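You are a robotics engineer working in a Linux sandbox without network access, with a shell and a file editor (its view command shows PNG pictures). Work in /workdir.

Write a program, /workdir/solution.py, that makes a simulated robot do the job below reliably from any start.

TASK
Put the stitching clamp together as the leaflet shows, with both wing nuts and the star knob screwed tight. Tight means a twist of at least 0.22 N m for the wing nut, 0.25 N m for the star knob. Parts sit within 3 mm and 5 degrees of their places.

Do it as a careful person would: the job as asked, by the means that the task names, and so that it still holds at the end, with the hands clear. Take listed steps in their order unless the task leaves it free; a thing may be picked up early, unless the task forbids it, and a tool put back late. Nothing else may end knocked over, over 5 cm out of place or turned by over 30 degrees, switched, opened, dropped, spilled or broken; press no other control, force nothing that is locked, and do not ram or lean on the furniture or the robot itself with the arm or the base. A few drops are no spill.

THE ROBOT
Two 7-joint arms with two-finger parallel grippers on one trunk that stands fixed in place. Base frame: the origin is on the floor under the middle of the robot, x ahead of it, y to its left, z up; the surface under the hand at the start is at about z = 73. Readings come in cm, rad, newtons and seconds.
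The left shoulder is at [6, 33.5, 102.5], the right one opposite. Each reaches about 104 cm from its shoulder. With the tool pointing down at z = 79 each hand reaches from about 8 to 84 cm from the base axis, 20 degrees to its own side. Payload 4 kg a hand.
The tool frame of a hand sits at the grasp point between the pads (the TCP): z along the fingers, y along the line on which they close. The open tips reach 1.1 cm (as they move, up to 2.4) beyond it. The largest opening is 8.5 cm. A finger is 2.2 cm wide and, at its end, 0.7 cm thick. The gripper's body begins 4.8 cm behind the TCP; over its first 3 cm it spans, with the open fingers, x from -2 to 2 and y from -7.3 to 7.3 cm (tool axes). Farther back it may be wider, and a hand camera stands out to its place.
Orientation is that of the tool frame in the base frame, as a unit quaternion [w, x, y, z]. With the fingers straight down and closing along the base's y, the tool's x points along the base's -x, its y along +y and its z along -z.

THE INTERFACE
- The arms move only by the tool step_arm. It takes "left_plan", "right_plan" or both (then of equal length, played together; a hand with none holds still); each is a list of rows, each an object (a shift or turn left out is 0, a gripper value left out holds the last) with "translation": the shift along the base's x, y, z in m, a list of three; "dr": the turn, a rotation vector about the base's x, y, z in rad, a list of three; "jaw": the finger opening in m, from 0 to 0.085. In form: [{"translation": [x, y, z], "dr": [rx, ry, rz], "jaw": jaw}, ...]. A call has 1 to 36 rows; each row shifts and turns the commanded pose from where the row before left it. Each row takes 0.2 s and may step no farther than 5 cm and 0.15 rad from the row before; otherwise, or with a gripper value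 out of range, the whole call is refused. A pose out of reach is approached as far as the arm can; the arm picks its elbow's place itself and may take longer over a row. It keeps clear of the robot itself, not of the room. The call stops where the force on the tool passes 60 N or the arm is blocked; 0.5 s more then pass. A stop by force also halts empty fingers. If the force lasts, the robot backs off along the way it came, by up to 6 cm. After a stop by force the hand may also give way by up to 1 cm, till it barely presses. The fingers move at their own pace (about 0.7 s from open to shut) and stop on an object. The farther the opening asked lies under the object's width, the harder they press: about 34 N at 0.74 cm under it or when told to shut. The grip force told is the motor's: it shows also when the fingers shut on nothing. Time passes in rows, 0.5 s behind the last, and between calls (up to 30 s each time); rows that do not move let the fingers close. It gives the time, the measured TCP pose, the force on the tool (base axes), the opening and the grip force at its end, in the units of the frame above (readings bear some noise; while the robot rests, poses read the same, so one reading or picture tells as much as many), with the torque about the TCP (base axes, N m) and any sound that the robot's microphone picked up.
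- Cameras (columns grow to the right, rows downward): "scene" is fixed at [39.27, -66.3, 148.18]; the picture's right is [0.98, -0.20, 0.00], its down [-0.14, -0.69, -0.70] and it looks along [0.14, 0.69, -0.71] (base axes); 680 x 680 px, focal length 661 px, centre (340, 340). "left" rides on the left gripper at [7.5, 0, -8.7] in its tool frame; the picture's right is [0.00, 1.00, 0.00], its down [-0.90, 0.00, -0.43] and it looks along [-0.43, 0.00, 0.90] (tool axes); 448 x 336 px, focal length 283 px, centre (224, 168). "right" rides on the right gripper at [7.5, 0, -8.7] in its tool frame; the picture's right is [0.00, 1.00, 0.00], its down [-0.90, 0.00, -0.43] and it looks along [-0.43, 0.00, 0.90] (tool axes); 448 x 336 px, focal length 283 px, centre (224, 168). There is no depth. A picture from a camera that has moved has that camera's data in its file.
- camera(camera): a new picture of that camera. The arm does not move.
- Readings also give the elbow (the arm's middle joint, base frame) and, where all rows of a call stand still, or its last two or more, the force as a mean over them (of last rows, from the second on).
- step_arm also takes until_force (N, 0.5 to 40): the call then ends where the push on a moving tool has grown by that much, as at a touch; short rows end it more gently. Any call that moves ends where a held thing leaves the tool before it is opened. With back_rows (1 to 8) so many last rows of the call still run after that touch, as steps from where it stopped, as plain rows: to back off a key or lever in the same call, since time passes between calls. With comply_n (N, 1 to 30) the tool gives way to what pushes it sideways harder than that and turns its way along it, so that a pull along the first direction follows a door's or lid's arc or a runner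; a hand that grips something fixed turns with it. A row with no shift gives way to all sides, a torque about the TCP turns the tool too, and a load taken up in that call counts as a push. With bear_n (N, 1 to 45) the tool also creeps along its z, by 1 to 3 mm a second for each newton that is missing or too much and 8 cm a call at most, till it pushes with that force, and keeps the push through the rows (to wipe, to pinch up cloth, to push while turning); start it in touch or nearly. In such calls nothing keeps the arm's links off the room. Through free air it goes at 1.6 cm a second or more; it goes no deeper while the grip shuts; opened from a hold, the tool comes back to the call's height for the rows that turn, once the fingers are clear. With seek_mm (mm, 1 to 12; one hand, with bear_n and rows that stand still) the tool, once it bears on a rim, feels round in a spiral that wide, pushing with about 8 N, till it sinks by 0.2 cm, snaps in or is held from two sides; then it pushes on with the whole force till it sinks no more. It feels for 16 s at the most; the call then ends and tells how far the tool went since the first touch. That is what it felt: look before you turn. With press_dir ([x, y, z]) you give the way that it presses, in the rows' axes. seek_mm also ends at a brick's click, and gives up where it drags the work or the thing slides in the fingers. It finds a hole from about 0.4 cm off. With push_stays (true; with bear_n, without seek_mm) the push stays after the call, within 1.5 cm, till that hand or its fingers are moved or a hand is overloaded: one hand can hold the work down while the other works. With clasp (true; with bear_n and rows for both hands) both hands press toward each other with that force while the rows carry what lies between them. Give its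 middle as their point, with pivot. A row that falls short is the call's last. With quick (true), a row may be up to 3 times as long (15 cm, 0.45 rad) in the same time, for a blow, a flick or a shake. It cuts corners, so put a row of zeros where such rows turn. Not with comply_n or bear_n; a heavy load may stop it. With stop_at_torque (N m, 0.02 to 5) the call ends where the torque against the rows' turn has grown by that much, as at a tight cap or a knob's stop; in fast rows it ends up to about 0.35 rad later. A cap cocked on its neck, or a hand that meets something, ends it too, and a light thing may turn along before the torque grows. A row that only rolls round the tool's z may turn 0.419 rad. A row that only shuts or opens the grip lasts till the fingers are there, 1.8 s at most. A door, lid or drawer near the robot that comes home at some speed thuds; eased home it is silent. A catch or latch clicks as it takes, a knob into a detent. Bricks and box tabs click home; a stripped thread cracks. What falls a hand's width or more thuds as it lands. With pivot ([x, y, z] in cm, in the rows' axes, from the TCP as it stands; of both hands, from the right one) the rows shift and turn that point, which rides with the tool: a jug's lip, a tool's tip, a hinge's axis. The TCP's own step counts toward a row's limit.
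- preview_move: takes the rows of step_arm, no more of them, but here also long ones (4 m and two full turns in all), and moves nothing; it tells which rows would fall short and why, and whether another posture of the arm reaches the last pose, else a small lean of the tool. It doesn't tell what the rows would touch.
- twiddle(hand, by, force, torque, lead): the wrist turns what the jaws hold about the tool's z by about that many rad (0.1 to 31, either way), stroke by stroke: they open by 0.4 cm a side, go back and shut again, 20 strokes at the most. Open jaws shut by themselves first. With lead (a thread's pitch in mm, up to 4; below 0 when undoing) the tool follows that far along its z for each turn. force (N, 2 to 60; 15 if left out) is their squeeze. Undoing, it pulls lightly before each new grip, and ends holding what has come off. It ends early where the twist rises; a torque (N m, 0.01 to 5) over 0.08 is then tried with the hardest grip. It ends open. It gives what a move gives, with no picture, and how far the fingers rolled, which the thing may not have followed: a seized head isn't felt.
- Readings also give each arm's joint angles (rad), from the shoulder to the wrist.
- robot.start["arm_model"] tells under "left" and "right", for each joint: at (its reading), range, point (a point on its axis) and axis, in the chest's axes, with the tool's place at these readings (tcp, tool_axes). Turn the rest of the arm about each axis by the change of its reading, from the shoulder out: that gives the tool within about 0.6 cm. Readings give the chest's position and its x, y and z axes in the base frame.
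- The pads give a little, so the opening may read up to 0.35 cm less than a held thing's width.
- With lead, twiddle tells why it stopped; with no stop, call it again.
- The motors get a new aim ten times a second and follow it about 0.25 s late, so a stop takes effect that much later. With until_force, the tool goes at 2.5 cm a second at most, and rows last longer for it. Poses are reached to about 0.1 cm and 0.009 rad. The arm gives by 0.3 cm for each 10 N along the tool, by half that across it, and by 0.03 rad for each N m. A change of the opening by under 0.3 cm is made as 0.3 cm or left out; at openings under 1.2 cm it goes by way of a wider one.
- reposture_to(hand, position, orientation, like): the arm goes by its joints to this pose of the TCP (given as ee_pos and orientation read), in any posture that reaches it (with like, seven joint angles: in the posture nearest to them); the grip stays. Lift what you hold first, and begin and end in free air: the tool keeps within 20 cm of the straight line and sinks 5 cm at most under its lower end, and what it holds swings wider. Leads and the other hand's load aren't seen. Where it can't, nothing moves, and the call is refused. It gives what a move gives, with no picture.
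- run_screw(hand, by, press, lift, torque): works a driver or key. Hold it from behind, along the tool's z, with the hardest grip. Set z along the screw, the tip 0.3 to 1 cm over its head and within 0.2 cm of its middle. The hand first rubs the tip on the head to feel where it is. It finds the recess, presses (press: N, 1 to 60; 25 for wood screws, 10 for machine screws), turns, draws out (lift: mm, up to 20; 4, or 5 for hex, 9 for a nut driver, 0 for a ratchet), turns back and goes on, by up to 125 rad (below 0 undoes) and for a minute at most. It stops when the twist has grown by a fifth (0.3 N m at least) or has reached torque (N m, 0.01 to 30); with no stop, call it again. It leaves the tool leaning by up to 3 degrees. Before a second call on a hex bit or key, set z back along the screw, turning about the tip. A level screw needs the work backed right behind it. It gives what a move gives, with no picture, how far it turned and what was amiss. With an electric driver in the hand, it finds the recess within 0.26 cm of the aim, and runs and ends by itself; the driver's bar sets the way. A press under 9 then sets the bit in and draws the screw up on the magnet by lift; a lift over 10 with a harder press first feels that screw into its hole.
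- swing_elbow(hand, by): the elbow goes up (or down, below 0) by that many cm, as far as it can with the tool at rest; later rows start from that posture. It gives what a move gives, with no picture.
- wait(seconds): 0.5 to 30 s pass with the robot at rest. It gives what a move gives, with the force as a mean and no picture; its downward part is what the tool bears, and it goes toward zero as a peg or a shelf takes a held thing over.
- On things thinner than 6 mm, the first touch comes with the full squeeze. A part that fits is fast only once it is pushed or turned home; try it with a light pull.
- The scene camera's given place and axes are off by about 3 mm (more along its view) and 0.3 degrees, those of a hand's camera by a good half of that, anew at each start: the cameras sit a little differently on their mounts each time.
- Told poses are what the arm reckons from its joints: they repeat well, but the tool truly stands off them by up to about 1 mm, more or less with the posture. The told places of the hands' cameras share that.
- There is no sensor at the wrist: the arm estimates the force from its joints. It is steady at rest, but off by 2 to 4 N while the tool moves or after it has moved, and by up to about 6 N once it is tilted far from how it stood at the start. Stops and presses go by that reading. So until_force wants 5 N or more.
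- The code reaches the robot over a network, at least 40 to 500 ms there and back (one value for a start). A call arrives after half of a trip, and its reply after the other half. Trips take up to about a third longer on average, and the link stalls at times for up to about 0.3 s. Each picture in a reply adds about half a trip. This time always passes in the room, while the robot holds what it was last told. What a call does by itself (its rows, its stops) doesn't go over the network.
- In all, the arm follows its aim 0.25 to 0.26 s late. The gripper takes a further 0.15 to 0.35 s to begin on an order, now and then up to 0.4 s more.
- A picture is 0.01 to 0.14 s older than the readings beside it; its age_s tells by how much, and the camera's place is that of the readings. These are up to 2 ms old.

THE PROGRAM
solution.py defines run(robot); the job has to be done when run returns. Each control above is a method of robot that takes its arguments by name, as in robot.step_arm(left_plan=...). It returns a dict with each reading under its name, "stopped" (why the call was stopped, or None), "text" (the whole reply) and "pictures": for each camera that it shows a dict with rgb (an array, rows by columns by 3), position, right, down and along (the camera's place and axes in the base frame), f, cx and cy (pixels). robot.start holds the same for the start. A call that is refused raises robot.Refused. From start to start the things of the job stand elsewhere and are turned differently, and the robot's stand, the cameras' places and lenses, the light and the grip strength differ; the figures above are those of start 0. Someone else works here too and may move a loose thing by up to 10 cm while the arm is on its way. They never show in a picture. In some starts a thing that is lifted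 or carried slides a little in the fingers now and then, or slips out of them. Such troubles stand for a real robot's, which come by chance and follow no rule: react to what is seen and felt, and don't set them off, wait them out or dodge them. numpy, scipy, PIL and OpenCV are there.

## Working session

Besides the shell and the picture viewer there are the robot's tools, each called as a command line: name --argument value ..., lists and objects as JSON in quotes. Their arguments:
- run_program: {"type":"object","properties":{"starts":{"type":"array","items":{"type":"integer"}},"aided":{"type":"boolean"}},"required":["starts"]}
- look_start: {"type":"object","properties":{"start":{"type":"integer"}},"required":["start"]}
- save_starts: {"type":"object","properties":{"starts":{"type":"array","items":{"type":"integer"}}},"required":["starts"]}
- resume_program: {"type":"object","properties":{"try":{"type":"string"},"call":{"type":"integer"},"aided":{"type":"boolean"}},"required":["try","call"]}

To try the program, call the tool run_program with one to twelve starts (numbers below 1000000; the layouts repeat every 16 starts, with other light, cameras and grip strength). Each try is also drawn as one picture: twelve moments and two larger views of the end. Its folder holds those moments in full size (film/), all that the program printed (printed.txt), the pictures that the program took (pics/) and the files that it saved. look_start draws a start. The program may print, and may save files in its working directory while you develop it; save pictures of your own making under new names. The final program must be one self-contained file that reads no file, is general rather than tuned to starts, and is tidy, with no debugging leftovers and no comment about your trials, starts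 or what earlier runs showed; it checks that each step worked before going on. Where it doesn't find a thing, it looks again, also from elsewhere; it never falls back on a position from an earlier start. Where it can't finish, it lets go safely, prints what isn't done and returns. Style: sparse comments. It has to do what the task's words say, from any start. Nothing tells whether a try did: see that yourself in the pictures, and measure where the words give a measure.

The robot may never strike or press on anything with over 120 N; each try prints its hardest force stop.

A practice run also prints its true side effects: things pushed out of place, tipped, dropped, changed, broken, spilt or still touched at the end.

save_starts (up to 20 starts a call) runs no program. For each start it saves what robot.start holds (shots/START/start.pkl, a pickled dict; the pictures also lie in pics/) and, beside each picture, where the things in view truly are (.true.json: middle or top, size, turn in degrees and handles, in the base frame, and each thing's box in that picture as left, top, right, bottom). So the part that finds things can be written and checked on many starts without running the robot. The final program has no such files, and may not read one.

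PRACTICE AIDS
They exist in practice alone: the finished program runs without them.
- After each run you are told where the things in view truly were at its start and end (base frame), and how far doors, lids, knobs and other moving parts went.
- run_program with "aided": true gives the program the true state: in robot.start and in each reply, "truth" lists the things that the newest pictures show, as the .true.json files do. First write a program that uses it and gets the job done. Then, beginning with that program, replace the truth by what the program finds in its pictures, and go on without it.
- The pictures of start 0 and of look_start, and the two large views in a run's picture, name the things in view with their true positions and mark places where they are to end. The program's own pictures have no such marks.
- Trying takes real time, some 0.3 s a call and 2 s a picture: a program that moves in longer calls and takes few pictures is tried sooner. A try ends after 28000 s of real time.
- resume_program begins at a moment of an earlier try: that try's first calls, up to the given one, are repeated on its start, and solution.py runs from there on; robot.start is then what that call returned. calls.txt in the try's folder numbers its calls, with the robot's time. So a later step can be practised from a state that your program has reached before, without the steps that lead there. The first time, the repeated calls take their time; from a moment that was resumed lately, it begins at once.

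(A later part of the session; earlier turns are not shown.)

```bash
cd /workdir; for p in "star knob" "wing nut" washer spring; do echo "== $p"; cat runs/02[12]_start*/log.txt | grep -A1 "inhand $p" | grep "held" | tr -d '[]' | awk '{n++; x=-$2; printf "%.2f/%.2f/%+.2f ", x, -$11, $15-$7} END {print "\n" n}' | fold -w 220; done; grep -h "on seat star" runs/022_start*/log.txt | tr -d '[]' | awk '{printf "%s ", $7}'; echo; grep -h -B8 "left to go" runs/02[12]_start*/log.txt | grep -c circle; cat runs/02[12]_start*/log.txt | grep "STEP\|touch depth" | awk '/STEP/{p=$2} /touch/{a[p]=a[p] " " $3} END {for (k in a) print k, a[k]}' | fold -w 220
```

```text
== star knob


== wing nut


== washer


== spring


1.00 0.56 0.58 0.98 0.54 0.53 0.49 0.52 0.60 0.60 0.42 1.17 0.48 0.61 
25
star  0.27 0.29 0.22 -0.04 -0.25 0.23 0.24 0.25 0.25 -0.41 -0.34
spacer  0.49 0.59 0.53 0.63 0.62 0.52 0.57 0.52 0.57 0.56 0.52 0.46
washer  0.54 0.51 0.58 0.7 0.54 0.14 0.16 0.11 0.58 0.54 0.57 0.59 0.15 0.56 0.53 0.56 0.53 0.55 0.47 0.54 0.14 0.57 0.19 0.28 0.36 0.57 -0.05 0.57 0.6
jaw  0.22 0.01 0.31 0.3 0.3 0.28 0.35 0.33 0.3 0.3
drilled  0.55 0.56 0.51 0.54 0.52 0.61 0.55 0.54 0.47 0.54
wing  0.35 0.27 0.05 0.25 0.19 0.23 0.26 0.24 0.24 0.24 0.28 0.25 0.21 0.23 0.26 0.04 0.34
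shim  0.5 0.52 0.62 0.53 0.57 0.59 0.57 0.58 0.54 0.53 0.65
spring  0.57 0.62 0.56 0.6 0.57 0.58 0.57 0.5 0.57 0.59 0.53
```

```bash
cd /workdir/dev; ls; wc -l src/*; cat final.py; cat e_.py ed.py
```

```text
base0.py
brief.sh
build.sh
e10.py
e11.py
e12.py
e2.py
e3.py
e4.py
e5.py
e6.py
e7.py
e8.py
e9.py
e_.py
ed.py
final.py
final_028.py
final_solution.py
inject.py
inject2.py
jam1.py
lib.py
mount_left.pkl
mount_right.pkl
o1.py
o2.py
o3.py
o4.py
o5.py
odd_poses.pkl
off1.py
off10.py
off11.py
off12.py
off13.py
off14.py
off15.py
off16.py
off17.py
off18.py
off19.py
off2.py
off20.py
off21.py
off22.py
off23.py
off24.py
off25.py
off26.py
off27.py
off28.py
off29.py
off3.py
off30.py
off31.py
off32.py
off33.py
off34.py
off35.py
off36.py
off37.py
off4.py
off5.py
off6.py
off7.py
off8.py
off9.py
off_fit.py
p1.py
p2.py
p3.py
replay.py
res2.py
resume.py
sights.pkl
src
src_021
src_022
src_027
src_028
src_old
t1.py
t2.py
t3.py
t4.py
t5.py
t6.py
t7.py
util.py
which.py
   86 src/a_geom.py
  110 src/b_shape.py
  200 src/c_parts.py
  172 src/d_vision.py
   28 src/dev_log.py
  220 src/e_find.py
  170 src/f_hand.py
  249 src/g_plan.py
  279 src/h_room.py
  408 src/i_job.py
 1922 total
import glob,re
out=[]
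for f in sorted(glob.glob('/workdir/dev/src/[a-z]_*.py')):
    for l in open(f):
        if l.rstrip().endswith('#DEV'): continue
        out.append(l.replace('#FINAL ',''))
open('/workdir/dev/final_solution.py','w').write(''.join(out))
from ed import *
sub('i_job.py','''        self.let_go(hand)
        self.things.append(Thing(part, flat_pose(*place[:3, 3], yaw_of(place)) if tilt_of(place) < 0.52 else place))
''','''        self.let_go(hand)
''')
sub('i_job.py','''        thing.T, self.things[-1] = self.things[-1].T, thing
        thing.relays += 1
''','''        thing.T = flat_pose(*place[:3, 3], yaw_of(place)) if tilt_of(place) < 0.52 else place
        thing.relays += 1
        self.things.append(thing)
''')
sub('i_job.py','''                return self.put_down(hand, place)
''','''                self.put_down(hand, place)
                return self.things.append(Thing(part, place))
''')
def sub(f,a,b,n=1):
    f='/workdir/dev/src/'+f
    s=open(f).read(); assert s.count(a)==n,(f,a,s.count(a)); open(f,'w').write(s.replace(a,b))
def between(f,a,b,new):
    f='/workdir/dev/src/'+f
    s=open(f).read(); assert s.count(a)==1,(f,a,s.count(a)); i=s.index(a); j=s.index(b,i+1) if b else len(s); open(f,'w').write(s[:i]+new+s[j:])
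```

```bash
cd /workdir/dev; cat src/i_job.py
```

```text
# ---------------------------------------------------------------- the job

# the twist is read with much noise: so many readings in a row, with a mean over so many N m, count as tight
TIGHT, TWIST_GUARD = ((4, 0.42), (2, 0.6), (1, 0.85)), 0.45


class Job(Workplace):
    def first_in_reach(self, ways, thing, end_of):
        part = thing.part  #DEV
        for _, hand, start, grasp, end in (ways[2 * (thing.misses // 2):] or ways)[:8]:
            self.use(hand)
            tools = (start @ grasp.T, end_of(end) @ settled(grasp))
            if hand.reaches(*(T for tool in tools for T in (shifted(tool, Z * 7), tool, shifted(tool, Z * 7)))):
                log("  way", part.name, round(_, 1), hand.name, "pitch", grasp.pitch, grasp.grip, grasp.opening, P(end_of(end)))  #DEV
                return hand, start, grasp, end
        return None

    def fetch(self, thing, seat):
        """Takes a part so that it can go on its seat, if need be after putting it down elsewhere."""
        for _ in range(9):
            views = self.inspect(thing)
            planner = Planner(self.hands, thing.part, Relief(self.bodies(thing)), self.base @ seat)
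            ways = planner.direct_ways(thing.T)
            way = self.first_in_reach(ways, thing, lambda yaw: planner.seat @ flat_pose(0, 0, 0, yaw))
            try:
                if way:
                    hand, thing.T, grasp, yaw = way
                    self.pick(hand, thing, grasp, views)
                    return hand, seat @ flat_pose(0, 0, 0, yaw)
                self.relay(thing, planner, views)
            except Missed:
                thing.misses += 1
                log("  MISSED")  #DEV
        raise Trouble(f"the {thing.part.name} can't be taken")

    def relay(self, thing, planner, views):
        way = self.first_in_reach(planner.relay_ways(thing), thing, lambda T: T)
        if not way:
            return self.drag(thing, planner)
        hand, thing.T, grasp, place = way
        self.pick(hand, thing, grasp, views)
        self.put_down(hand, place)
        thing.T = flat_pose(*place[:3, 3], yaw_of(place)) if tilt_of(place) < 0.52 else place
        thing.relays += 1
        self.things.append(thing)

    def drag(self, thing, planner):
        """Slides a part out from where the fingers can't get round it."""
        top = carry(thing.T, thing.part.shape.hull)[:, 2].max()
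        low = Relief(body for body in self.bodies(thing) if body[:, 2].min() < top)
        for _, hand, T, shift in planner.drags(thing, low, BOARD.at(self.board))[:40:5]:
            self.use(hand)
            if hand.reaches(shifted(T, 7 * Z), T, shifted(T, shift)):
                log("  drag", thing.part.name, round(_, 1), hand.name, P(T), shift.round(1))  #DEV
                self.travel(hand, raised_to(shifted(T, Z), top + 3.5), 0)
                hand.move(shifted(T, -0.5 * Z), pace=0.4, until_force=5)
                hand.shift(shift, pace=1, bear_n=7, press_dir=[0, 0, -1])
                hand.shift(10 * Z)
                hand.aim, thing.T, thing.doubt = hand.tool, shifted(thing.T, shift / 2), shift / 3
                return
        raise Trouble(f"the {thing.part.name} can't be taken")

    def make_room(self):
        """Moves small parts away that would be much harder to take beside the finished stack."""
        stack = [body for part, seat in STEPS if part.face for body in part.shape.at(self.base @ seat)]
        for thing in [t for t in self.things if not t.part.face]:
            seat = self.base @ next(seat for part, seat in STEPS if part is thing.part)
            bodies = self.bodies(thing)
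            now, later = (Planner(self.hands, thing.part, Relief(bodies + more), seat) for more in ([], stack))
            near = (np.abs(carry(inverse(self.base), thing.middle())[:2]) < (22, 10)).all()
            if near and later.ease(thing) > now.ease(thing) + 2:
                self.relay(thing, now, self.inspect(thing))

    def pick(self, hand, thing, grasp, views):
        part, grip = thing.part, grasp.grip
        between = part.shape.hull * [abs(grasp.pitch) < 0.1 or not part.face, 1, 1]
        back = pose(-Z * (2.5 + finger_reach(grip.width) - carry(inverse(grasp.T), between)[:, 2].min()))
        self.travel(hand, thing.T @ grasp.T @ back, grasp.opening)
        last, blockers = hand.look(), self.blockers(thing.middle(), thing)
        spread = np.multiply(freedom(part, thing.T), (1, 1, 1, 1, 1, part.period > 0 or tilt_of(thing.T) > 0.1))
        thing.T, _ = fit(part.shape, thing.T, [v for v in views if v.hand is hand] + [last], spread, blockers=blockers)
        share, length = agreement(part.shape, thing.T, [last], blockers)
        log("  last look", P(thing.T), round(share, 2), round(length))  #DEV
        if share < 0.3 and length > 12:
            raise Trouble(f"the {part.name} has been moved")
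        goal = thing.T @ grasp.T
        hand.go(goal @ back @ pose(2 * Z))
        if not hand.move(goal, pace=1, until_force=10) and norm(hand.tool[:3, 3] - goal[:3, 3]) > 0.35:
            raise Trouble(f"the fingers met something beside the {part.name}")
        if grasp.grounded:
            hand.grip(grip.width + 0.65)
            hand.shift(-0.6 * Z, pace=0.07, until_force=5)
        # squeezed hard while it rests, a washer's thin rim goes under the fingertips
        gently = grasp.grounded and part is WASHER
        hand.grip((grip.width - 0.27) * gently)
        held = inverse(hand.tool) @ thing.T @ flat_pose(0, 0, 0, grip.skew)
        if gently:
            hand.shift(0.6 * Z, pace=0.3)
            hand.grip(0)
        if not -0.25 - grip.slack < hand.opening - grip.width < 0.25:
            self.let_go(hand)
            raise Missed(f"the fingers didn't close on the {part.name}")
        hand.load = Load(part, shifted(held, -Y * held[1, 3]), hand.opening)
        self.things.remove(thing)
        hand.go(shifted(hand.aim, Z), pace=0.5)

    def let_go(self, hand, rise=6.0):
        hand.load = None
        hand.grip(hand.opening + 1.2)
        hand.shift(Z * rise)

    def put_down(self, hand, place):
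        part, held, _ = hand.load
        goal = place @ inverse(held)
        self.travel(hand, shifted(goal, Z * 1.5))
        hand.move(shifted(goal, Z * -0.5), pace=0.25, until_force=5)
        if hand.tool[2, 3] > goal[2, 3] + 1:
            raise Trouble(f"the {part.name} can't be put down there")
        hand.shift(Z * 0.1)
        self.let_go(hand)

    def in_hand(self, hand, view):
        """Where the part sits between the fingers, which it may have slid in."""
        part, held, _ = hand.load
        how = {"axes": view.tool[:3, :3], "reaches": (3, 2, 1.5)}
        T, share = fit(part.shape, view.tool @ held, [view], (0.05, 0.02, 0.01, 0.005, 0.005, 0.03), **how)
        log_truth(hand, view.tool @ held, T, share)  #DEV
        # with a small part, a shift along the line of sight hardly shows
        xs, loose, margin = ((-0.6, -0.3, 0, 0.3, 0.6), 0.2, 0.1) if part.face else ((0,), 0.05, 0.18)
        pivot = Z * (finger_reach(hand.opening) - 1) if part.face else carry(held, part.shape.middle)
        pitch = 0.12 if part.face else 0.25 * (part is WASHER)
        guesses = [view.tool @ shifted(turned(held, pivot, Y * by), (x, 0, z))
                   for x, z, by in itertools.product(xs, (0, 0.3, 0.6), {-pitch, 0, pitch})]
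        slid, better = best_fit(part.shape, guesses, [view], (loose, 0.02, 0.15, 0.005, pitch / 3, 0.03), **how)
        log("  held", P(inverse(held) @ inverse(view.tool) @ T), round(share, 2), "slid", P(inverse(held) @ inverse(view.tool) @ slid), round(better, 2))  #DEV
        return inverse(view.tool) @ (slid if better > share + margin else T)

    def sight(self, hand, seat):
        """Looks past the held part at the clamp from two sides; gives the tool's pose with the part on its seat."""
        part, held, _ = hand.load
        goal, relief, views, seen = self.base @ seat @ inverse(held), Relief(self.bodies()), [], []
        hover = shifted(goal, Z * (max(entry_height(part, seat), 2) + 1.5 - part.shape.hull[:, 2].min()))
        aside, ahead = (7, 1) if part.face and part is not PAD else (4, -2.5)
        nearer = math.copysign(1, (hand.aim - hover)[:3, 3] @ hover[:3, 1])
        for sign in (nearer, -nearer):
            shifts = [hover[:3, 1] * sign * aside * share + hover[:3, 0] * ahead for share in (1, 0.6, 0.2)]
            for T in [*(shifted(hover, by * [1, 1, 0]) for by in shifts), hover]:
                if T is hover or hand.strain(T) + relief.tightness(T, gripper_cloud(round(hand.opening))) < 3:
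                    self.travel(hand, T)
                    views.append(hand.look())
                    seen.append(self.in_hand(hand, views[-1]))
                    break
        gone = (seen[0] - seen[1])[:3, 3]
        held = shifted(seen[1], gone / 2) if norm(gone) < 0.1 else seen[1]
        hand.load = hand.load._replace(held=held)
        for view in views:
            view.fingers = view.fingers + [half_spaces(body) for body in part.shape.at(view.tool @ held)]
        self.refit_base(views)
        return self.base @ seat @ inverse(held)

    def feel_in(self, hand, entry, enough):
        """Lowers the part onto the pins or bolts, rubbing it round in widening circles till it sinks."""
        hand.shift(Z * (entry - 0.55 - hand.tool[2, 3]), pace=0.12, until_force=5)
        touch, at = hand.tool[2, 3], np.zeros(3)
        log("  touch depth", round(entry - touch, 2))  #DEV
        if entry - touch > enough:
            return True
        for radius in (0.12, 0.18, 0.24, 0.3):
            ring = at_height(circle(radius, 10), -0.2)
            hand.play([(step, STILL[1]) for step in np.diff([at, *ring], axis=0)])
            at = ring[-1]
            log("  circle", radius, "sank", round(touch - hand.tool[2, 3], 2))  #DEV
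            if touch - hand.tool[2, 3] > 0.11:
                hand.shift((hand.tool - hand.aim)[:3, 3] * [1, 1, 0])
                return True
        return False

    def put_on(self, hand, seat):
        part = hand.load.part
        entry = entry_height(part, seat)
        for _ in range(3):
            goal = self.sight(hand, seat)
            hover = shifted(goal, Z * (entry + 1.3 - part.shape.hull[:, 2].min()))
            self.travel(hand, hover)
            hand.home_in(shifted(goal, Z * (entry + 0.3)), hand.load.held[:3, 3])
            entered = self.feel_in(hand, goal[2, 3] + entry, 0.18 if part.threaded or part is PAD else 0.4)
            if entered and part.threaded:
                self.start_thread(hand)
            elif entered:
                hand.move(pose([*hand.aim[:2, 3], goal[2, 3] - 0.3], hand.aim[:3, :3]), pace=0.4, until_force=10)
            left = hand.tool[2, 3] - goal[2, 3]
            log("  left to go", round(left, 2))  #DEV
            if left < np.clip(entry - 0.4, 0.24, 0.85) or entered and part.threaded:
                return self.let_go(hand, entry + 4.5)
            hand.go(raised_to(hand.aim, hover[2, 3]), pace=1.5)
        raise Trouble(f"the {part.name} doesn't go on")

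    def start_thread(self, hand):
        hand.shift(Z * -0.15)
        axis = (hand.aim @ hand.load.held)[:3, 3]
        poses = [shifted(turned(hand.aim, axis, -Z * a), -Z * a * THREAD_PITCH / (2 * PI))
                 for a in np.linspace(0, Planner.SCREW_START, 29)]
        hand.play(steps_between(poses), stop_at_torque=TWIST_GUARD)

    def look_at_seat(self, part, seat, hands=None):
        """The part's pose on its pins or bolt, in the bolted jaw's frame; None if it isn't there."""
        entry = entry_height(part, seat)
        views = self.look_round(carry(self.base @ seat, Z * part.shape.hull[:, 2].max()), (), 9, 2, hands)
        if part.face:
            base = self.refit_base(views, self.clamp_with((part, seat)))
        else:
            radius, _, top = part.shape.hull.max(0)
            reach = np.vstack([at_height(circle(radius, 12), z) for z in (0, top + entry * part.threaded)])
            covered = [half_spaces(carry(self.base @ seat, reach))]
            base = self.refit_base(views, blockers=covered)
            views = aligned(views, self.clamp.shape, base, covered)
        heights = [*np.arange(0, entry, 0.4 if part.threaded else 1), entry]
        yaws = np.arange(0, part.period, 0.26) if part.threaded else (0,)
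        guesses = [base @ seat @ flat_pose(0, 0, z, yaw) for z in heights for yaw in yaws]
        beside = [body for t in self.things if t.part is not part and norm(t.middle() - (base @ seat)[:3, 3]) < 4
                  for body in t.part.shape.at(t.T)]
        blockers = [half_spaces(body) for body in self.clamp.shape.at(base) + beside]
        spread = (0.1, 0.1, 0.2, 0.01, 0.01, 0.2 if part.threaded else 0.03)
        T, share = best_fit(part.shape, guesses, views, spread, reaches=(4, 2.5, 1.5), blockers=blockers)
        T = inverse(base) @ T
        log("  on seat", part.name, P(inverse(seat) @ T), round(share, 2))  #DEV
        # the outline of a thin plate is much like that of the face under it
        coloured = part not in (PAD, SHIM) or any(shows_colour(view, part, base @ T) for view in views)
        log("  coloured", coloured)  #DEV
        return T if share > 0.5 and coloured else None

    def hold_clamp(self, seat):
        """One hand grips an end of the clamp; gives the other hand, which is to turn the nut or knob."""
        relief, ways = Relief(self.bodies()), []
        roles, ends = (self.hands, self.hands[::-1]), ((1, 13.5, 6.6), (-1, -12, 7))
        for (holder, turner), (end, x, z), lean in itertools.product(roles, ends, (0.7, 0.5)):
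            hold = self.base @ pose((x, 0, z), oriented(Y * end * lean, PI * (end < 0)))
            sweep = [turner.upright_at(carry(self.base @ seat, 3 * Z), roll) for roll in (-1.6, -0.8, 0, 0.8, 1.6)]
            cost = max(turner.strain(T) + relief.tightness(shifted(T, Z), gripper_cloud(5)) for T in sweep)
            crossed = (hold[1, 3] - sweep[0][1, 3]) * holder.side < 0
            if abs(x - seat[0, 3]) > 15:
                cost += holder.strain(hold) + relief.tightness(hold, gripper_cloud(7)) - lean + 10 * crossed
                ways.append((cost, holder, turner, hold))
        for cost, holder, turner, hold in sorted(ways, key=lambda way: way[0]):
            log("  hold", holder.name, round(cost, 1))  #DEV
            if cost < NEVER:
                self.use(holder)
                if holder.reaches(shifted(hold, 6 * Z), hold):
                    self.travel(holder, shifted(hold, 6 * Z), 7.0)
                    holder.move(hold, pace=1, until_force=10)
                    holder.grip(0)
                    if abs(holder.opening - 5) > 0.3:
                        raise Trouble("the clamp isn't gripped")
                    self.holder = holder
                    return turner
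        raise Trouble("the clamp can't be held")

    def screw_home(self, hand, part, T, seat):
        """Turns the nut or knob by half turns, and gently once it bears. True if it ends tight."""
        grip, wide = part.grips[0], 2 * part.shape.hull[:, 0].max() + 0.85
        above = grip.tips + 0.25 + finger_reach(grip.width)
        point, lowest = carry(self.base, [seat[0, 3], 0, T[2, 3] + above]), self.base[2, 3] + seat[2, 3] + above
        end = hand.posture(pose(point, DOWN)).middle - PI / 2
        start = pose(point, oriented(np.zeros(3), end + PI - (end + PI - yaw_of(self.base @ T)) % part.period))

        def roll(angle, sink=0.0):
            count = math.ceil(abs(angle) / 0.41)
            return [(-Z * sink / count, hand.aim[:3, 2] * angle / count)] * count

        self.travel(hand, shifted(start, 3 * Z), wide)
        hand.home_in(shifted(start, 2.5 * Z))
        if not hand.shift(-2.5 * Z, pace=1, until_force=10) and hand.tool[2, 3] > point[2] + 0.3:
            raise Trouble(f"the fingers met the {part.name}")
        hand.grip(0)
        to_go, press, twists = (T[2, 3] - seat[2, 3]) / THREAD_PITCH * 2 * PI + 6 * PI, 0.12, None
        to_go = min(to_go, DEV.get("turn", NEVER))  #DEV
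        while to_go > 0:
            if hand.posture(hand.aim).yaw < end + 0.06:
                hand.play([(*STILL, wide)] + roll(-PI) + [(*STILL, 0)])
            if not grip.width - 0.4 < hand.opening < wide - 0.3:
                raise Trouble(f"the {part.name} isn't gripped")
            angle = min(hand.posture(hand.aim).yaw - end, PI if twists is None else 0.13)
            sink = np.clip(hand.aim[2, 3] - lowest, 0, angle * THREAD_PITCH / (2 * PI) + press)
            to_go, press = to_go - angle, 0
            if twists is None:
                through = hand.play(roll(angle, sink), stop_at_torque=TWIST_GUARD)
                if through and hand.torque - np.median([0, *hand.idle_torques]) < 0.25:
                    hand.idle_torques.append(hand.torque)
                else:
                    twists = []
                continue
            hand.play(roll(angle) + [STILL])
            twists.append(hand.torque - np.median([0, *hand.idle_torques]))
            log("  twist", round(twists[-1], 2), round(np.mean(twists[-4:]), 2), hand.opening)  #DEV
            if any(len(twists) >= count and np.mean(twists[-count:]) > twist for count, twist in TIGHT):
                return True
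            if len(twists) > 5 and np.mean(twists[-6:]) < 0.05:
                twists = None
        return False

    def tighten(self, part, seat):
        """Gives the nut's or knob's pose once it is tight on its washer."""
        hand, tight = self.hold_clamp(seat), False
        for _ in range(4):
            T = self.look_at_seat(part, seat, [hand])
            if T is None:
                raise Trouble(f"the {part.name} isn't on its bolt")
            if tight and T[2, 3] < seat[2, 3] + 0.25:
                self.free_hands()
                return T
            tight = self.screw_home(hand, part, T, seat)
            self.let_go(hand)
            if "turn" in DEV:  #DEV
                self.free_hands()  #DEV
                return T  #DEV
        raise Trouble(f"the {part.name} doesn't come tight")

    def free_hands(self):
        """Puts down what is held, lets go of the clamp and takes both hands away."""
        for hand in sorted(self.hands, key=lambda h: h is self.holder):
            if hand.load:
                self.unload(hand)
            elif not hand.parked and hand.opening < WIDEST - 0.5:
                self.let_go(hand)
            if hand is self.holder:
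                self.holder = None
            self.park(hand)

    def unload(self, hand):
        part, held, width = hand.load
        planner = Planner(self.hands, part, Relief(self.bodies()), self.base)
        grasp = Grasp(inverse(held), part.grips[0]._replace(width=round(width, 1), spare=1), 0, round(width + 1.5), 0)
        pitch = math.atan2(held[0, 2], -held[2, 2])
        ways = sorted(planner.set_downs(hand, grasp, float(np.clip(pitch, -0.75, 0.75))), key=lambda way: way[0])
        for _, place in ways[:30:10]:
            try:
                self.put_down(hand, place)
                return self.things.append(Thing(part, place))
            except Trouble:
                if not hand.load:
                    return None
        hand.shift(-15 * Z, pace=0.5, until_force=5)
        return self.let_go(hand)

    def check_washer(self, x):
        """Makes sure that the washer is still on the bolt at x; if it isn't, its step is due again."""
        washer = self.fitted.pop(next(i for i, (part, T) in enumerate(self.fitted) if part is WASHER and T[0, 3] == x))
        self.todo.insert(0, washer)
        self.clamp = self.clamp_with()
        if not sits_on(washer[1], self.look_at_seat(*washer), WASHER):
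            raise Trouble("its washer has come off")
        self.add_to_clamp(*washer)

    def carry_out(self, part, seat, attempt):
        T = None
        if attempt or part in self.missing():
            lost_at = next((hand.tool[:3, 3] for hand in self.hands if attempt and not hand.parked), None)
            self.free_hands()
            places = self.survey((0, 0, 7, -7, 4, 0)[attempt])
            T = self.look_at_seat(part, seat) if attempt else None
            if T is None:
                self.search(*places, lost_at)
        if part is SPACER and attempt < 2 and T is None:
            self.make_room()
        if T is None or not (part.threaded or sits_on(seat, T, part)):
            if T is not None:
                self.things = [t for t in self.things if t.part is not part or not part.face]
                self.things.append(Thing(part, self.base @ T))
            things = sorted((t for t in self.things if t.part is part), key=lambda t: t.middle()[2] < BOARD_TOP + 4)
            if not things:
                raise Trouble(f"the {part.name} isn't found")
            if part.threaded:
                self.check_washer(seat[0, 3])
            self.put_on(*self.fetch(things[attempt // 2 % len(things)] if T is None else self.things[-1], seat))
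            if not part.threaded and not sits_on(seat, self.look_at_seat(part, seat), part):
                raise Trouble(f"the {part.name} doesn't sit on its place")
        self.add_to_clamp(part, self.tighten(part, seat) if part.threaded else seat)


def sits_on(seat, T, part):
    if T is None:
        return False
    off = inverse(seat) @ T
    return norm(off[:3, 3]) < 0.28 and tilt_of(off) < 0.08 and (not part.period or abs(yaw_of(off)) < 0.08)


def run(robot):
    job, attempt, troubles = Job(robot), 0, 0
    DEV.get("begin", id)(job)  #DEV
    while job.todo and attempt < 6 and troubles < 25:
        if len(job.fitted) >= DEV.get("steps", 11):  #DEV
            break  #DEV
        part, seat = job.todo[0]
        try:
            log("STEP", part.name, attempt)  #DEV
            job.carry_out(part, seat, attempt)
            attempt = 0
        except Exception as trouble:
            attempt, troubles = attempt + 1, troubles + 1
            print(f"{part.name}: {trouble}")
            log("TROUBLE", trouble, "" if isinstance(trouble, Trouble) else traceback.format_exc())  #DEV
    if job.todo:
        print("Not done:", ", ".join(part.name for part, _ in job.todo))
    with contextlib.suppress(Trouble, robot.Refused):
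        job.free_hands()
    log("END", len(job.fitted), "real", round(time.time() - T0))  #DEV
```

```bash
cd /workdir/dev; cat src/d_vision.py; cat off37.py; cat replay.py
```

```text
# ---------------------------------------------------------------- fitting shapes to pictures

# how far a fit may shift and turn a thing along x, y and z
LEVEL, LEANING = (0.3, 0.3, 0.005, 0.002, 0.002, 0.15), (0.3, 0.3, 0.2, 0.15, 0.15, 0.15)


def told_camera(picture):
    axes = np.stack([picture["right"], picture["down"], picture["along"]], 1)
    return pose(picture["position"], Rotation.from_matrix(axes).as_matrix())


def tint_of(rgb):
    light = np.log(cv2.GaussianBlur(rgb.astype(np.float32), (0, 0), 1.0) + 1)
    return np.dstack([light[..., 0] - light[..., 1], light[..., 1] - light[..., 2], light[..., 1]])


class View:
    """A picture with its camera's pose and the solids that block part of it."""

    def __init__(self, picture, camera, covers=()):
        self.rgb, self.f = np.ascontiguousarray(picture["rgb"][..., :3]), picture["f"]
        self.centre = np.array([picture["cx"], picture["cy"]]) - 0.5
        self.size = np.array(self.rgb.shape[1::-1])
        self.camera, self.covers, self.fingers = camera, covers, [half_spaces(c) for c in covers]
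        smooth = 20 * np.sqrt(cv2.GaussianBlur(self.rgb.astype(np.float32), (0, 0), 0.7) + 20)
        self.gx, self.gy = cv2.Scharr(smooth, -1, 1, 0) / 32, cv2.Scharr(smooth, -1, 0, 1) / 32
        self.grain = float(np.median(np.linalg.norm(self.gx[::3, ::3], axis=2)))
        tint = tint_of(self.rgb)
        self.green = (tint[..., 0] < -0.13) & (tint[..., 1] > -0.04) & (tint[..., 2] > 2.7)
        board = np.median(tint[self.green], 0) if self.green.sum() > 2000 else np.float32([-0.28, 0.1, 4.55])
        self.tint = tint - board
        self.maps = None
        self.scale = self.f / max(camera[2, 3] - BOARD_TOP, 10)

    def project(self, points):
        q = (np.asarray(points, float) - self.camera[:3, 3]) @ self.camera[:3, :3]
        return q[..., :2] / np.maximum(q[..., 2:], 1e-3) * self.f + self.centre

    def moved(self, T):
        view = copy.copy(self)
        view.camera, view.covers = T @ self.camera, [carry(T, corners) for corners in self.covers]
        view.fingers = [planes @ inverse(T) for planes in self.fingers]
        return view

    def holds(self, pixels, margin=4):
        return ((pixels > margin) & (pixels < self.size - 1 - margin)).all(-1)

    def shows(self, point):
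        hidden = hidden_by(self.fingers, np.array([point]), self.camera[:3, 3])[0]
        return self.holds(self.project(point), 8) and not hidden

    def uncovered(self, covers=()):
        """1 where neither the fingers nor any of the given convex bodies show."""
        mask = np.ones(self.rgb.shape[:2], np.float32)
        for corners in [*self.covers, *covers]:
            outline = cv2.convexHull(np.clip(self.project(corners), -2e4, 2e4).astype(np.int32))
            cv2.fillConvexPoly(mask, outline, 0)
        return cv2.erode(mask, np.ones((5, 5)), borderValue=0)

    def clarity(self, strength):
        return np.clip((strength - 2 * self.grain) / (4 + 3 * self.grain), 0, 1)

    def edges_along(self, direction):
        """How clearly each pixel lies on an edge that runs in the given direction of the picture."""
        c, s = (float(v) for v in unit(direction[:2]))
        over, along = (np.sqrt(((self.gx * a + self.gy * b) ** 2).sum(2)) for a, b in ((-s, c), (c, s)))
        return self.clarity(over - 0.8 * along)

    def busy(self):
        """How much edge there is round each pixel in all directions at once."""
        xx, yy, xy = ((a * b).sum(2) for a, b in ((self.gx, self.gx), (self.gy, self.gy), (self.gx, self.gy)))
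        weight = self.clarity(np.sqrt(xx + yy)) / (xx + yy + 1e-6)
        xx, yy, xy = (cv2.GaussianBlur(a * weight, (0, 0), 0.8 * self.scale) for a in (xx, yy, xy))
        return xx + yy - np.sqrt((xx - yy) ** 2 + 4 * xy ** 2)

    def merits(self, shape, R, places, blockers):
        """For many places close together: by how much the shape's outline there lies on edges more than by chance."""
        if self.maps is None:
            blur = max(1.0, 0.11 * self.scale)
            maps = [cv2.GaussianBlur(self.edges_along(turn(Z * k * PI / 8)[:, 1]), (0, 0), blur) for k in range(8)]
            self.maps = np.array([m - 0.5 * cv2.GaussianBlur(m, (0, 0), 6 * blur) - 0.1 / blur for m in maps])
        mean, middle = places.mean(0), R @ shape.middle
        _, pixels, normals, weights = self.outline(shape, pose(mean, R), blockers)
        bins = np.rint(np.arctan2(normals[:, 1], normals[:, 0]) * 8 / PI).astype(int) % 8
        shifts = np.rint(self.project(places + middle) - self.project(mean + middle)).astype(int)
        pixels, (width, height) = np.rint(pixels).astype(int), self.size
        index = (bins * height + pixels[:, 1]) * width + pixels[:, 0] + (shifts[:, 1] * width + shifts[:, 0])[:, None]
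        return self.maps.take(index, mode="clip") @ weights

    def nearest_edges(self, pixels, normals, reach):
        """For each pixel: how far along its normal the likeliest edge lies, and how strong that is."""
        steps = np.arange(-reach - 0.5, reach + 0.6, 0.5)
        sideways, slope = normals[:, ::-1] * [1, -1], 0
        for k in (-1, 0, 1):
            at = (pixels[:, None] + steps[:, None] * normals[:, None] + k * sideways[:, None]).astype(np.float32)
            gx, gy = (cv2.remap(g, at, None, cv2.INTER_CUBIC) for g in (self.gx, self.gy))
            slope = slope + gx * normals[:, None, :1] + gy * normals[:, None, 1:]
        strength = np.linalg.norm(slope, axis=2) / 3
        inner = strength[:, 1:-1]
        peak = (inner >= strength[:, :-2]) & (inner > strength[:, 2:])
        merit = peak * np.sqrt(inner) * np.exp(-0.5 * (steps[1:-1] / reach) ** 2)
        i, j = np.arange(len(pixels)), merit.argmax(1) + 1
        a, b, c = strength[i, j - 1], strength[i, j], strength[i, j + 1]
        return steps[j] + 0.25 * np.clip((a - c) / (a - 2 * b + c - 1e-9), -1, 1), b * (merit.max(1) > 0)

    def outline(self, shape, T, blockers=()):
        """The shape's edge samples that this view shows: places, pixels, pixel normals and weights."""
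        eye = self.camera[:3, 3]
        index, weights = shape.visible(carry(inverse(T), eye))
        points = carry(T, shape.points[index])
        pixels = self.project(points)
        along = self.project(points + 0.01 * shape.tangents[index] @ T[:3, :3].T) - pixels
        seen = self.holds(pixels) & ~hidden_by([*self.fingers, *blockers], points, eye)
        foreshortening = np.linalg.norm(along, axis=1) * np.linalg.norm(points - eye, axis=1) / (0.01 * self.f)
        weights = weights * np.minimum(foreshortening, 1)
        return points[seen], pixels[seen], unit(along[seen])[:, ::-1] * [1, -1], weights[seen]

    def match(self, shape, T, reach, blockers=()):
        """Outline points, the pixels that a cm's shift moves each, their offsets to edges, weights and clarity."""
        points, pixels, normals, weights = self.outline(shape, T, blockers)
        if not len(points):
            return np.zeros((0, 3)), np.zeros((0, 3)), np.zeros(0), np.zeros(0), np.zeros(0)
        offsets, strength = self.nearest_edges(pixels, normals, reach)
        depth = (points - self.camera[:3, 3]) @ self.camera[:3, 2]
        gain = np.column_stack([normals * self.f, -(normals * (pixels - self.centre)).sum(1)]) / depth[:, None]
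        return points, gain @ self.camera[:3, :3].T, offsets, weights, self.clarity(strength)


def robust_step(J, offsets, weights, so_far, reach):
    """A Gauss-Newton step in units of the prior's spread."""
    step = np.zeros(J.shape[1])
    for _ in range(5):
        w = weights / (1 + ((offsets - J @ step) / (0.3 * reach)) ** 2) / (0.5 * reach) ** 2
        step = np.linalg.solve((J.T * w) @ J + np.eye(len(step)), (J.T * w) @ offsets - so_far)
    return step


def matches(shape, T, views, reach, blockers):
    return map(np.concatenate, zip(*(view.match(shape, T, reach, blockers) for view in views)))


def agreement(shape, T, views, blockers=()):
    """The share of the visible outline that lies on an edge, and how much of the outline is visible."""
    _, _, offsets, weights, clarity = matches(shape, T, views, 1.5, blockers)
    on_edges = weights * clarity * np.exp(-0.5 * (offsets / 0.9) ** 2)
    return float(on_edges.sum() / (weights.sum() + 3)), float(weights.sum())


def fit(shape, T, views, spread, reaches=(6, 4, 2.5, 1.5), blockers=(), axes=np.eye(3)):
    """Moves the shape onto the pictures' edges; gives its pose and the share of its outline that then lies on edges."""
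    scale = np.kron(np.eye(2), axes) * spread
    so_far = np.zeros(6)
    for reach in reaches:
        points, gain, offsets, weights, clarity = matches(shape, T, views, reach, blockers)
        middle = carry(T, shape.middle)
        J = np.hstack([gain, np.cross(points - middle, gain)]) @ scale
        step = robust_step(J, offsets, weights * clarity, so_far, reach)
        so_far += step
        T = shifted(turned(T, middle, (scale @ step)[3:]), (scale @ step)[:3])
    return T, agreement(shape, T, views, blockers)[0]


def best_fit(shape, guesses, views, spread, **how):
    return max((fit(shape, T, views, spread, **how) for T in guesses), key=lambda result: result[1])


def aligned(views, shape, T, blockers=()):
    """The views, each rid of the arm's small error in that posture by how it shows a shape whose pose is known."""
    seen = [fit(shape, T, [view], (0.12, 0.12, 0.1, 0, 0, 0.005), (5, 3, 2, 1.5), blockers)[0] for view in views]
    return [view.moved(T @ inverse(S)) for view, S in zip(views, seen)]
exec(open('replay.py').read())
def log_truth(*a): pass
job=job_of(58); R='028_start58'
job.base=flat_pose(62.5,-0.1,74.5,math.radians(-91.5))
for s in STEPS[:10]: job.add_to_clamp(*s)
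job.leaflet=leaflet_at(flat_pose(85.6,-2.6,73,math.radians(-88))@pose((0,-9.65,0)),45)
_peaks=peaks
def peaks(score,apart,count):
    out=list(_peaks(score,apart,count))
    if apart==3: print('   dark peaks',[(round(b,2),at) for b,at in out])
    return out
if 'survey' in sys.argv:
  for ks,ahead in (((698,700,702,704,708,710,712,714),0),((739,741,743,745,749,751,753,755),0),((778,780,782,784,788,790,792,794),0)):
    V=[pic(job,R,k) for k in ks]; job.overview=lambda a: V; job.things=[]
    fine,dark=job.survey(0); print(np.round(dark,1))
else:
  hand=job.hands[1]; ims=[]
  for ks in ((638,640,642,645),(805,807,809,812)):
    V=[pic(job,R,k,8.5 if k!=ks[-1] else 6.0) for k in ks]
    place=np.array([62,-33.2,74.5]) if ks[0]<700 else np.array([50.5,-11.5,74.5])
    f=recognise(KNOB,V,place,flat_pose(57.4,-0.1,74.5,math.radians(-89)),span=2.0); print('before',P(f.T),f.share, [P(fit(KNOB.shape,f.T,[v],LEVEL)[0]) for v in V], 'tool', P(V[-1].tool), (inverse(V[-1].tool)@f.T)[:3,3])
  g=[g for g in grasps_of(KNOB) if g.pitch==0][0]
  for k in (652,654,666,668,678,680,818,820):
    v=pic(job,R,k,3.95); held=inverse(g.T); hand.load=Load(KNOB,held,3.95)
    h=job.in_hand(hand,v); print(k,(h[:3,3]-held[:3,3]).round(2))
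    T,s=fit(KNOB.shape,v.tool@held,[v],(0.3,0.05,0.3,0.01,0.1,0.03),axes=v.tool[:3,:3]); print('     free',P(inverse(held)@inverse(v.tool)@T),round(s,2))
    if k in (652,668,678,818): ims.append(overlay(v,[(KNOB.shape,v.tool@held)],5,600,gamma=0.45))
  Image.fromarray(np.hstack(ims)).resize((1800,450)).save('/workdir/v/a.png')
exec(open('lib.py').read())
import json, time
from PIL import Image
class Fake:
    class Refused(Exception): pass
    def __init__(s,start): s.start=start
def job_of(n):
    fake=Fake(pickle.load(open(f'/workdir/shots/{n}/start.pkl','rb'))); job=Job(fake); job.fake=fake; return job
def pic(job,run,k,opening=8.5):
    f=glob.glob(f'/workdir/runs/{run}/pics/{k:03d}_*.png')[0]
    p=json.load(open(f[:-4]+'.json')); p['rgb']=np.array(Image.open(f).convert('RGB'))
    name='left' if 'left' in f else 'right'; hand=job.hands[name=='right']
    job.fake.camera=lambda camera: {'pictures':{name:p}}
    hand.opening=opening
    return hand.look()
```

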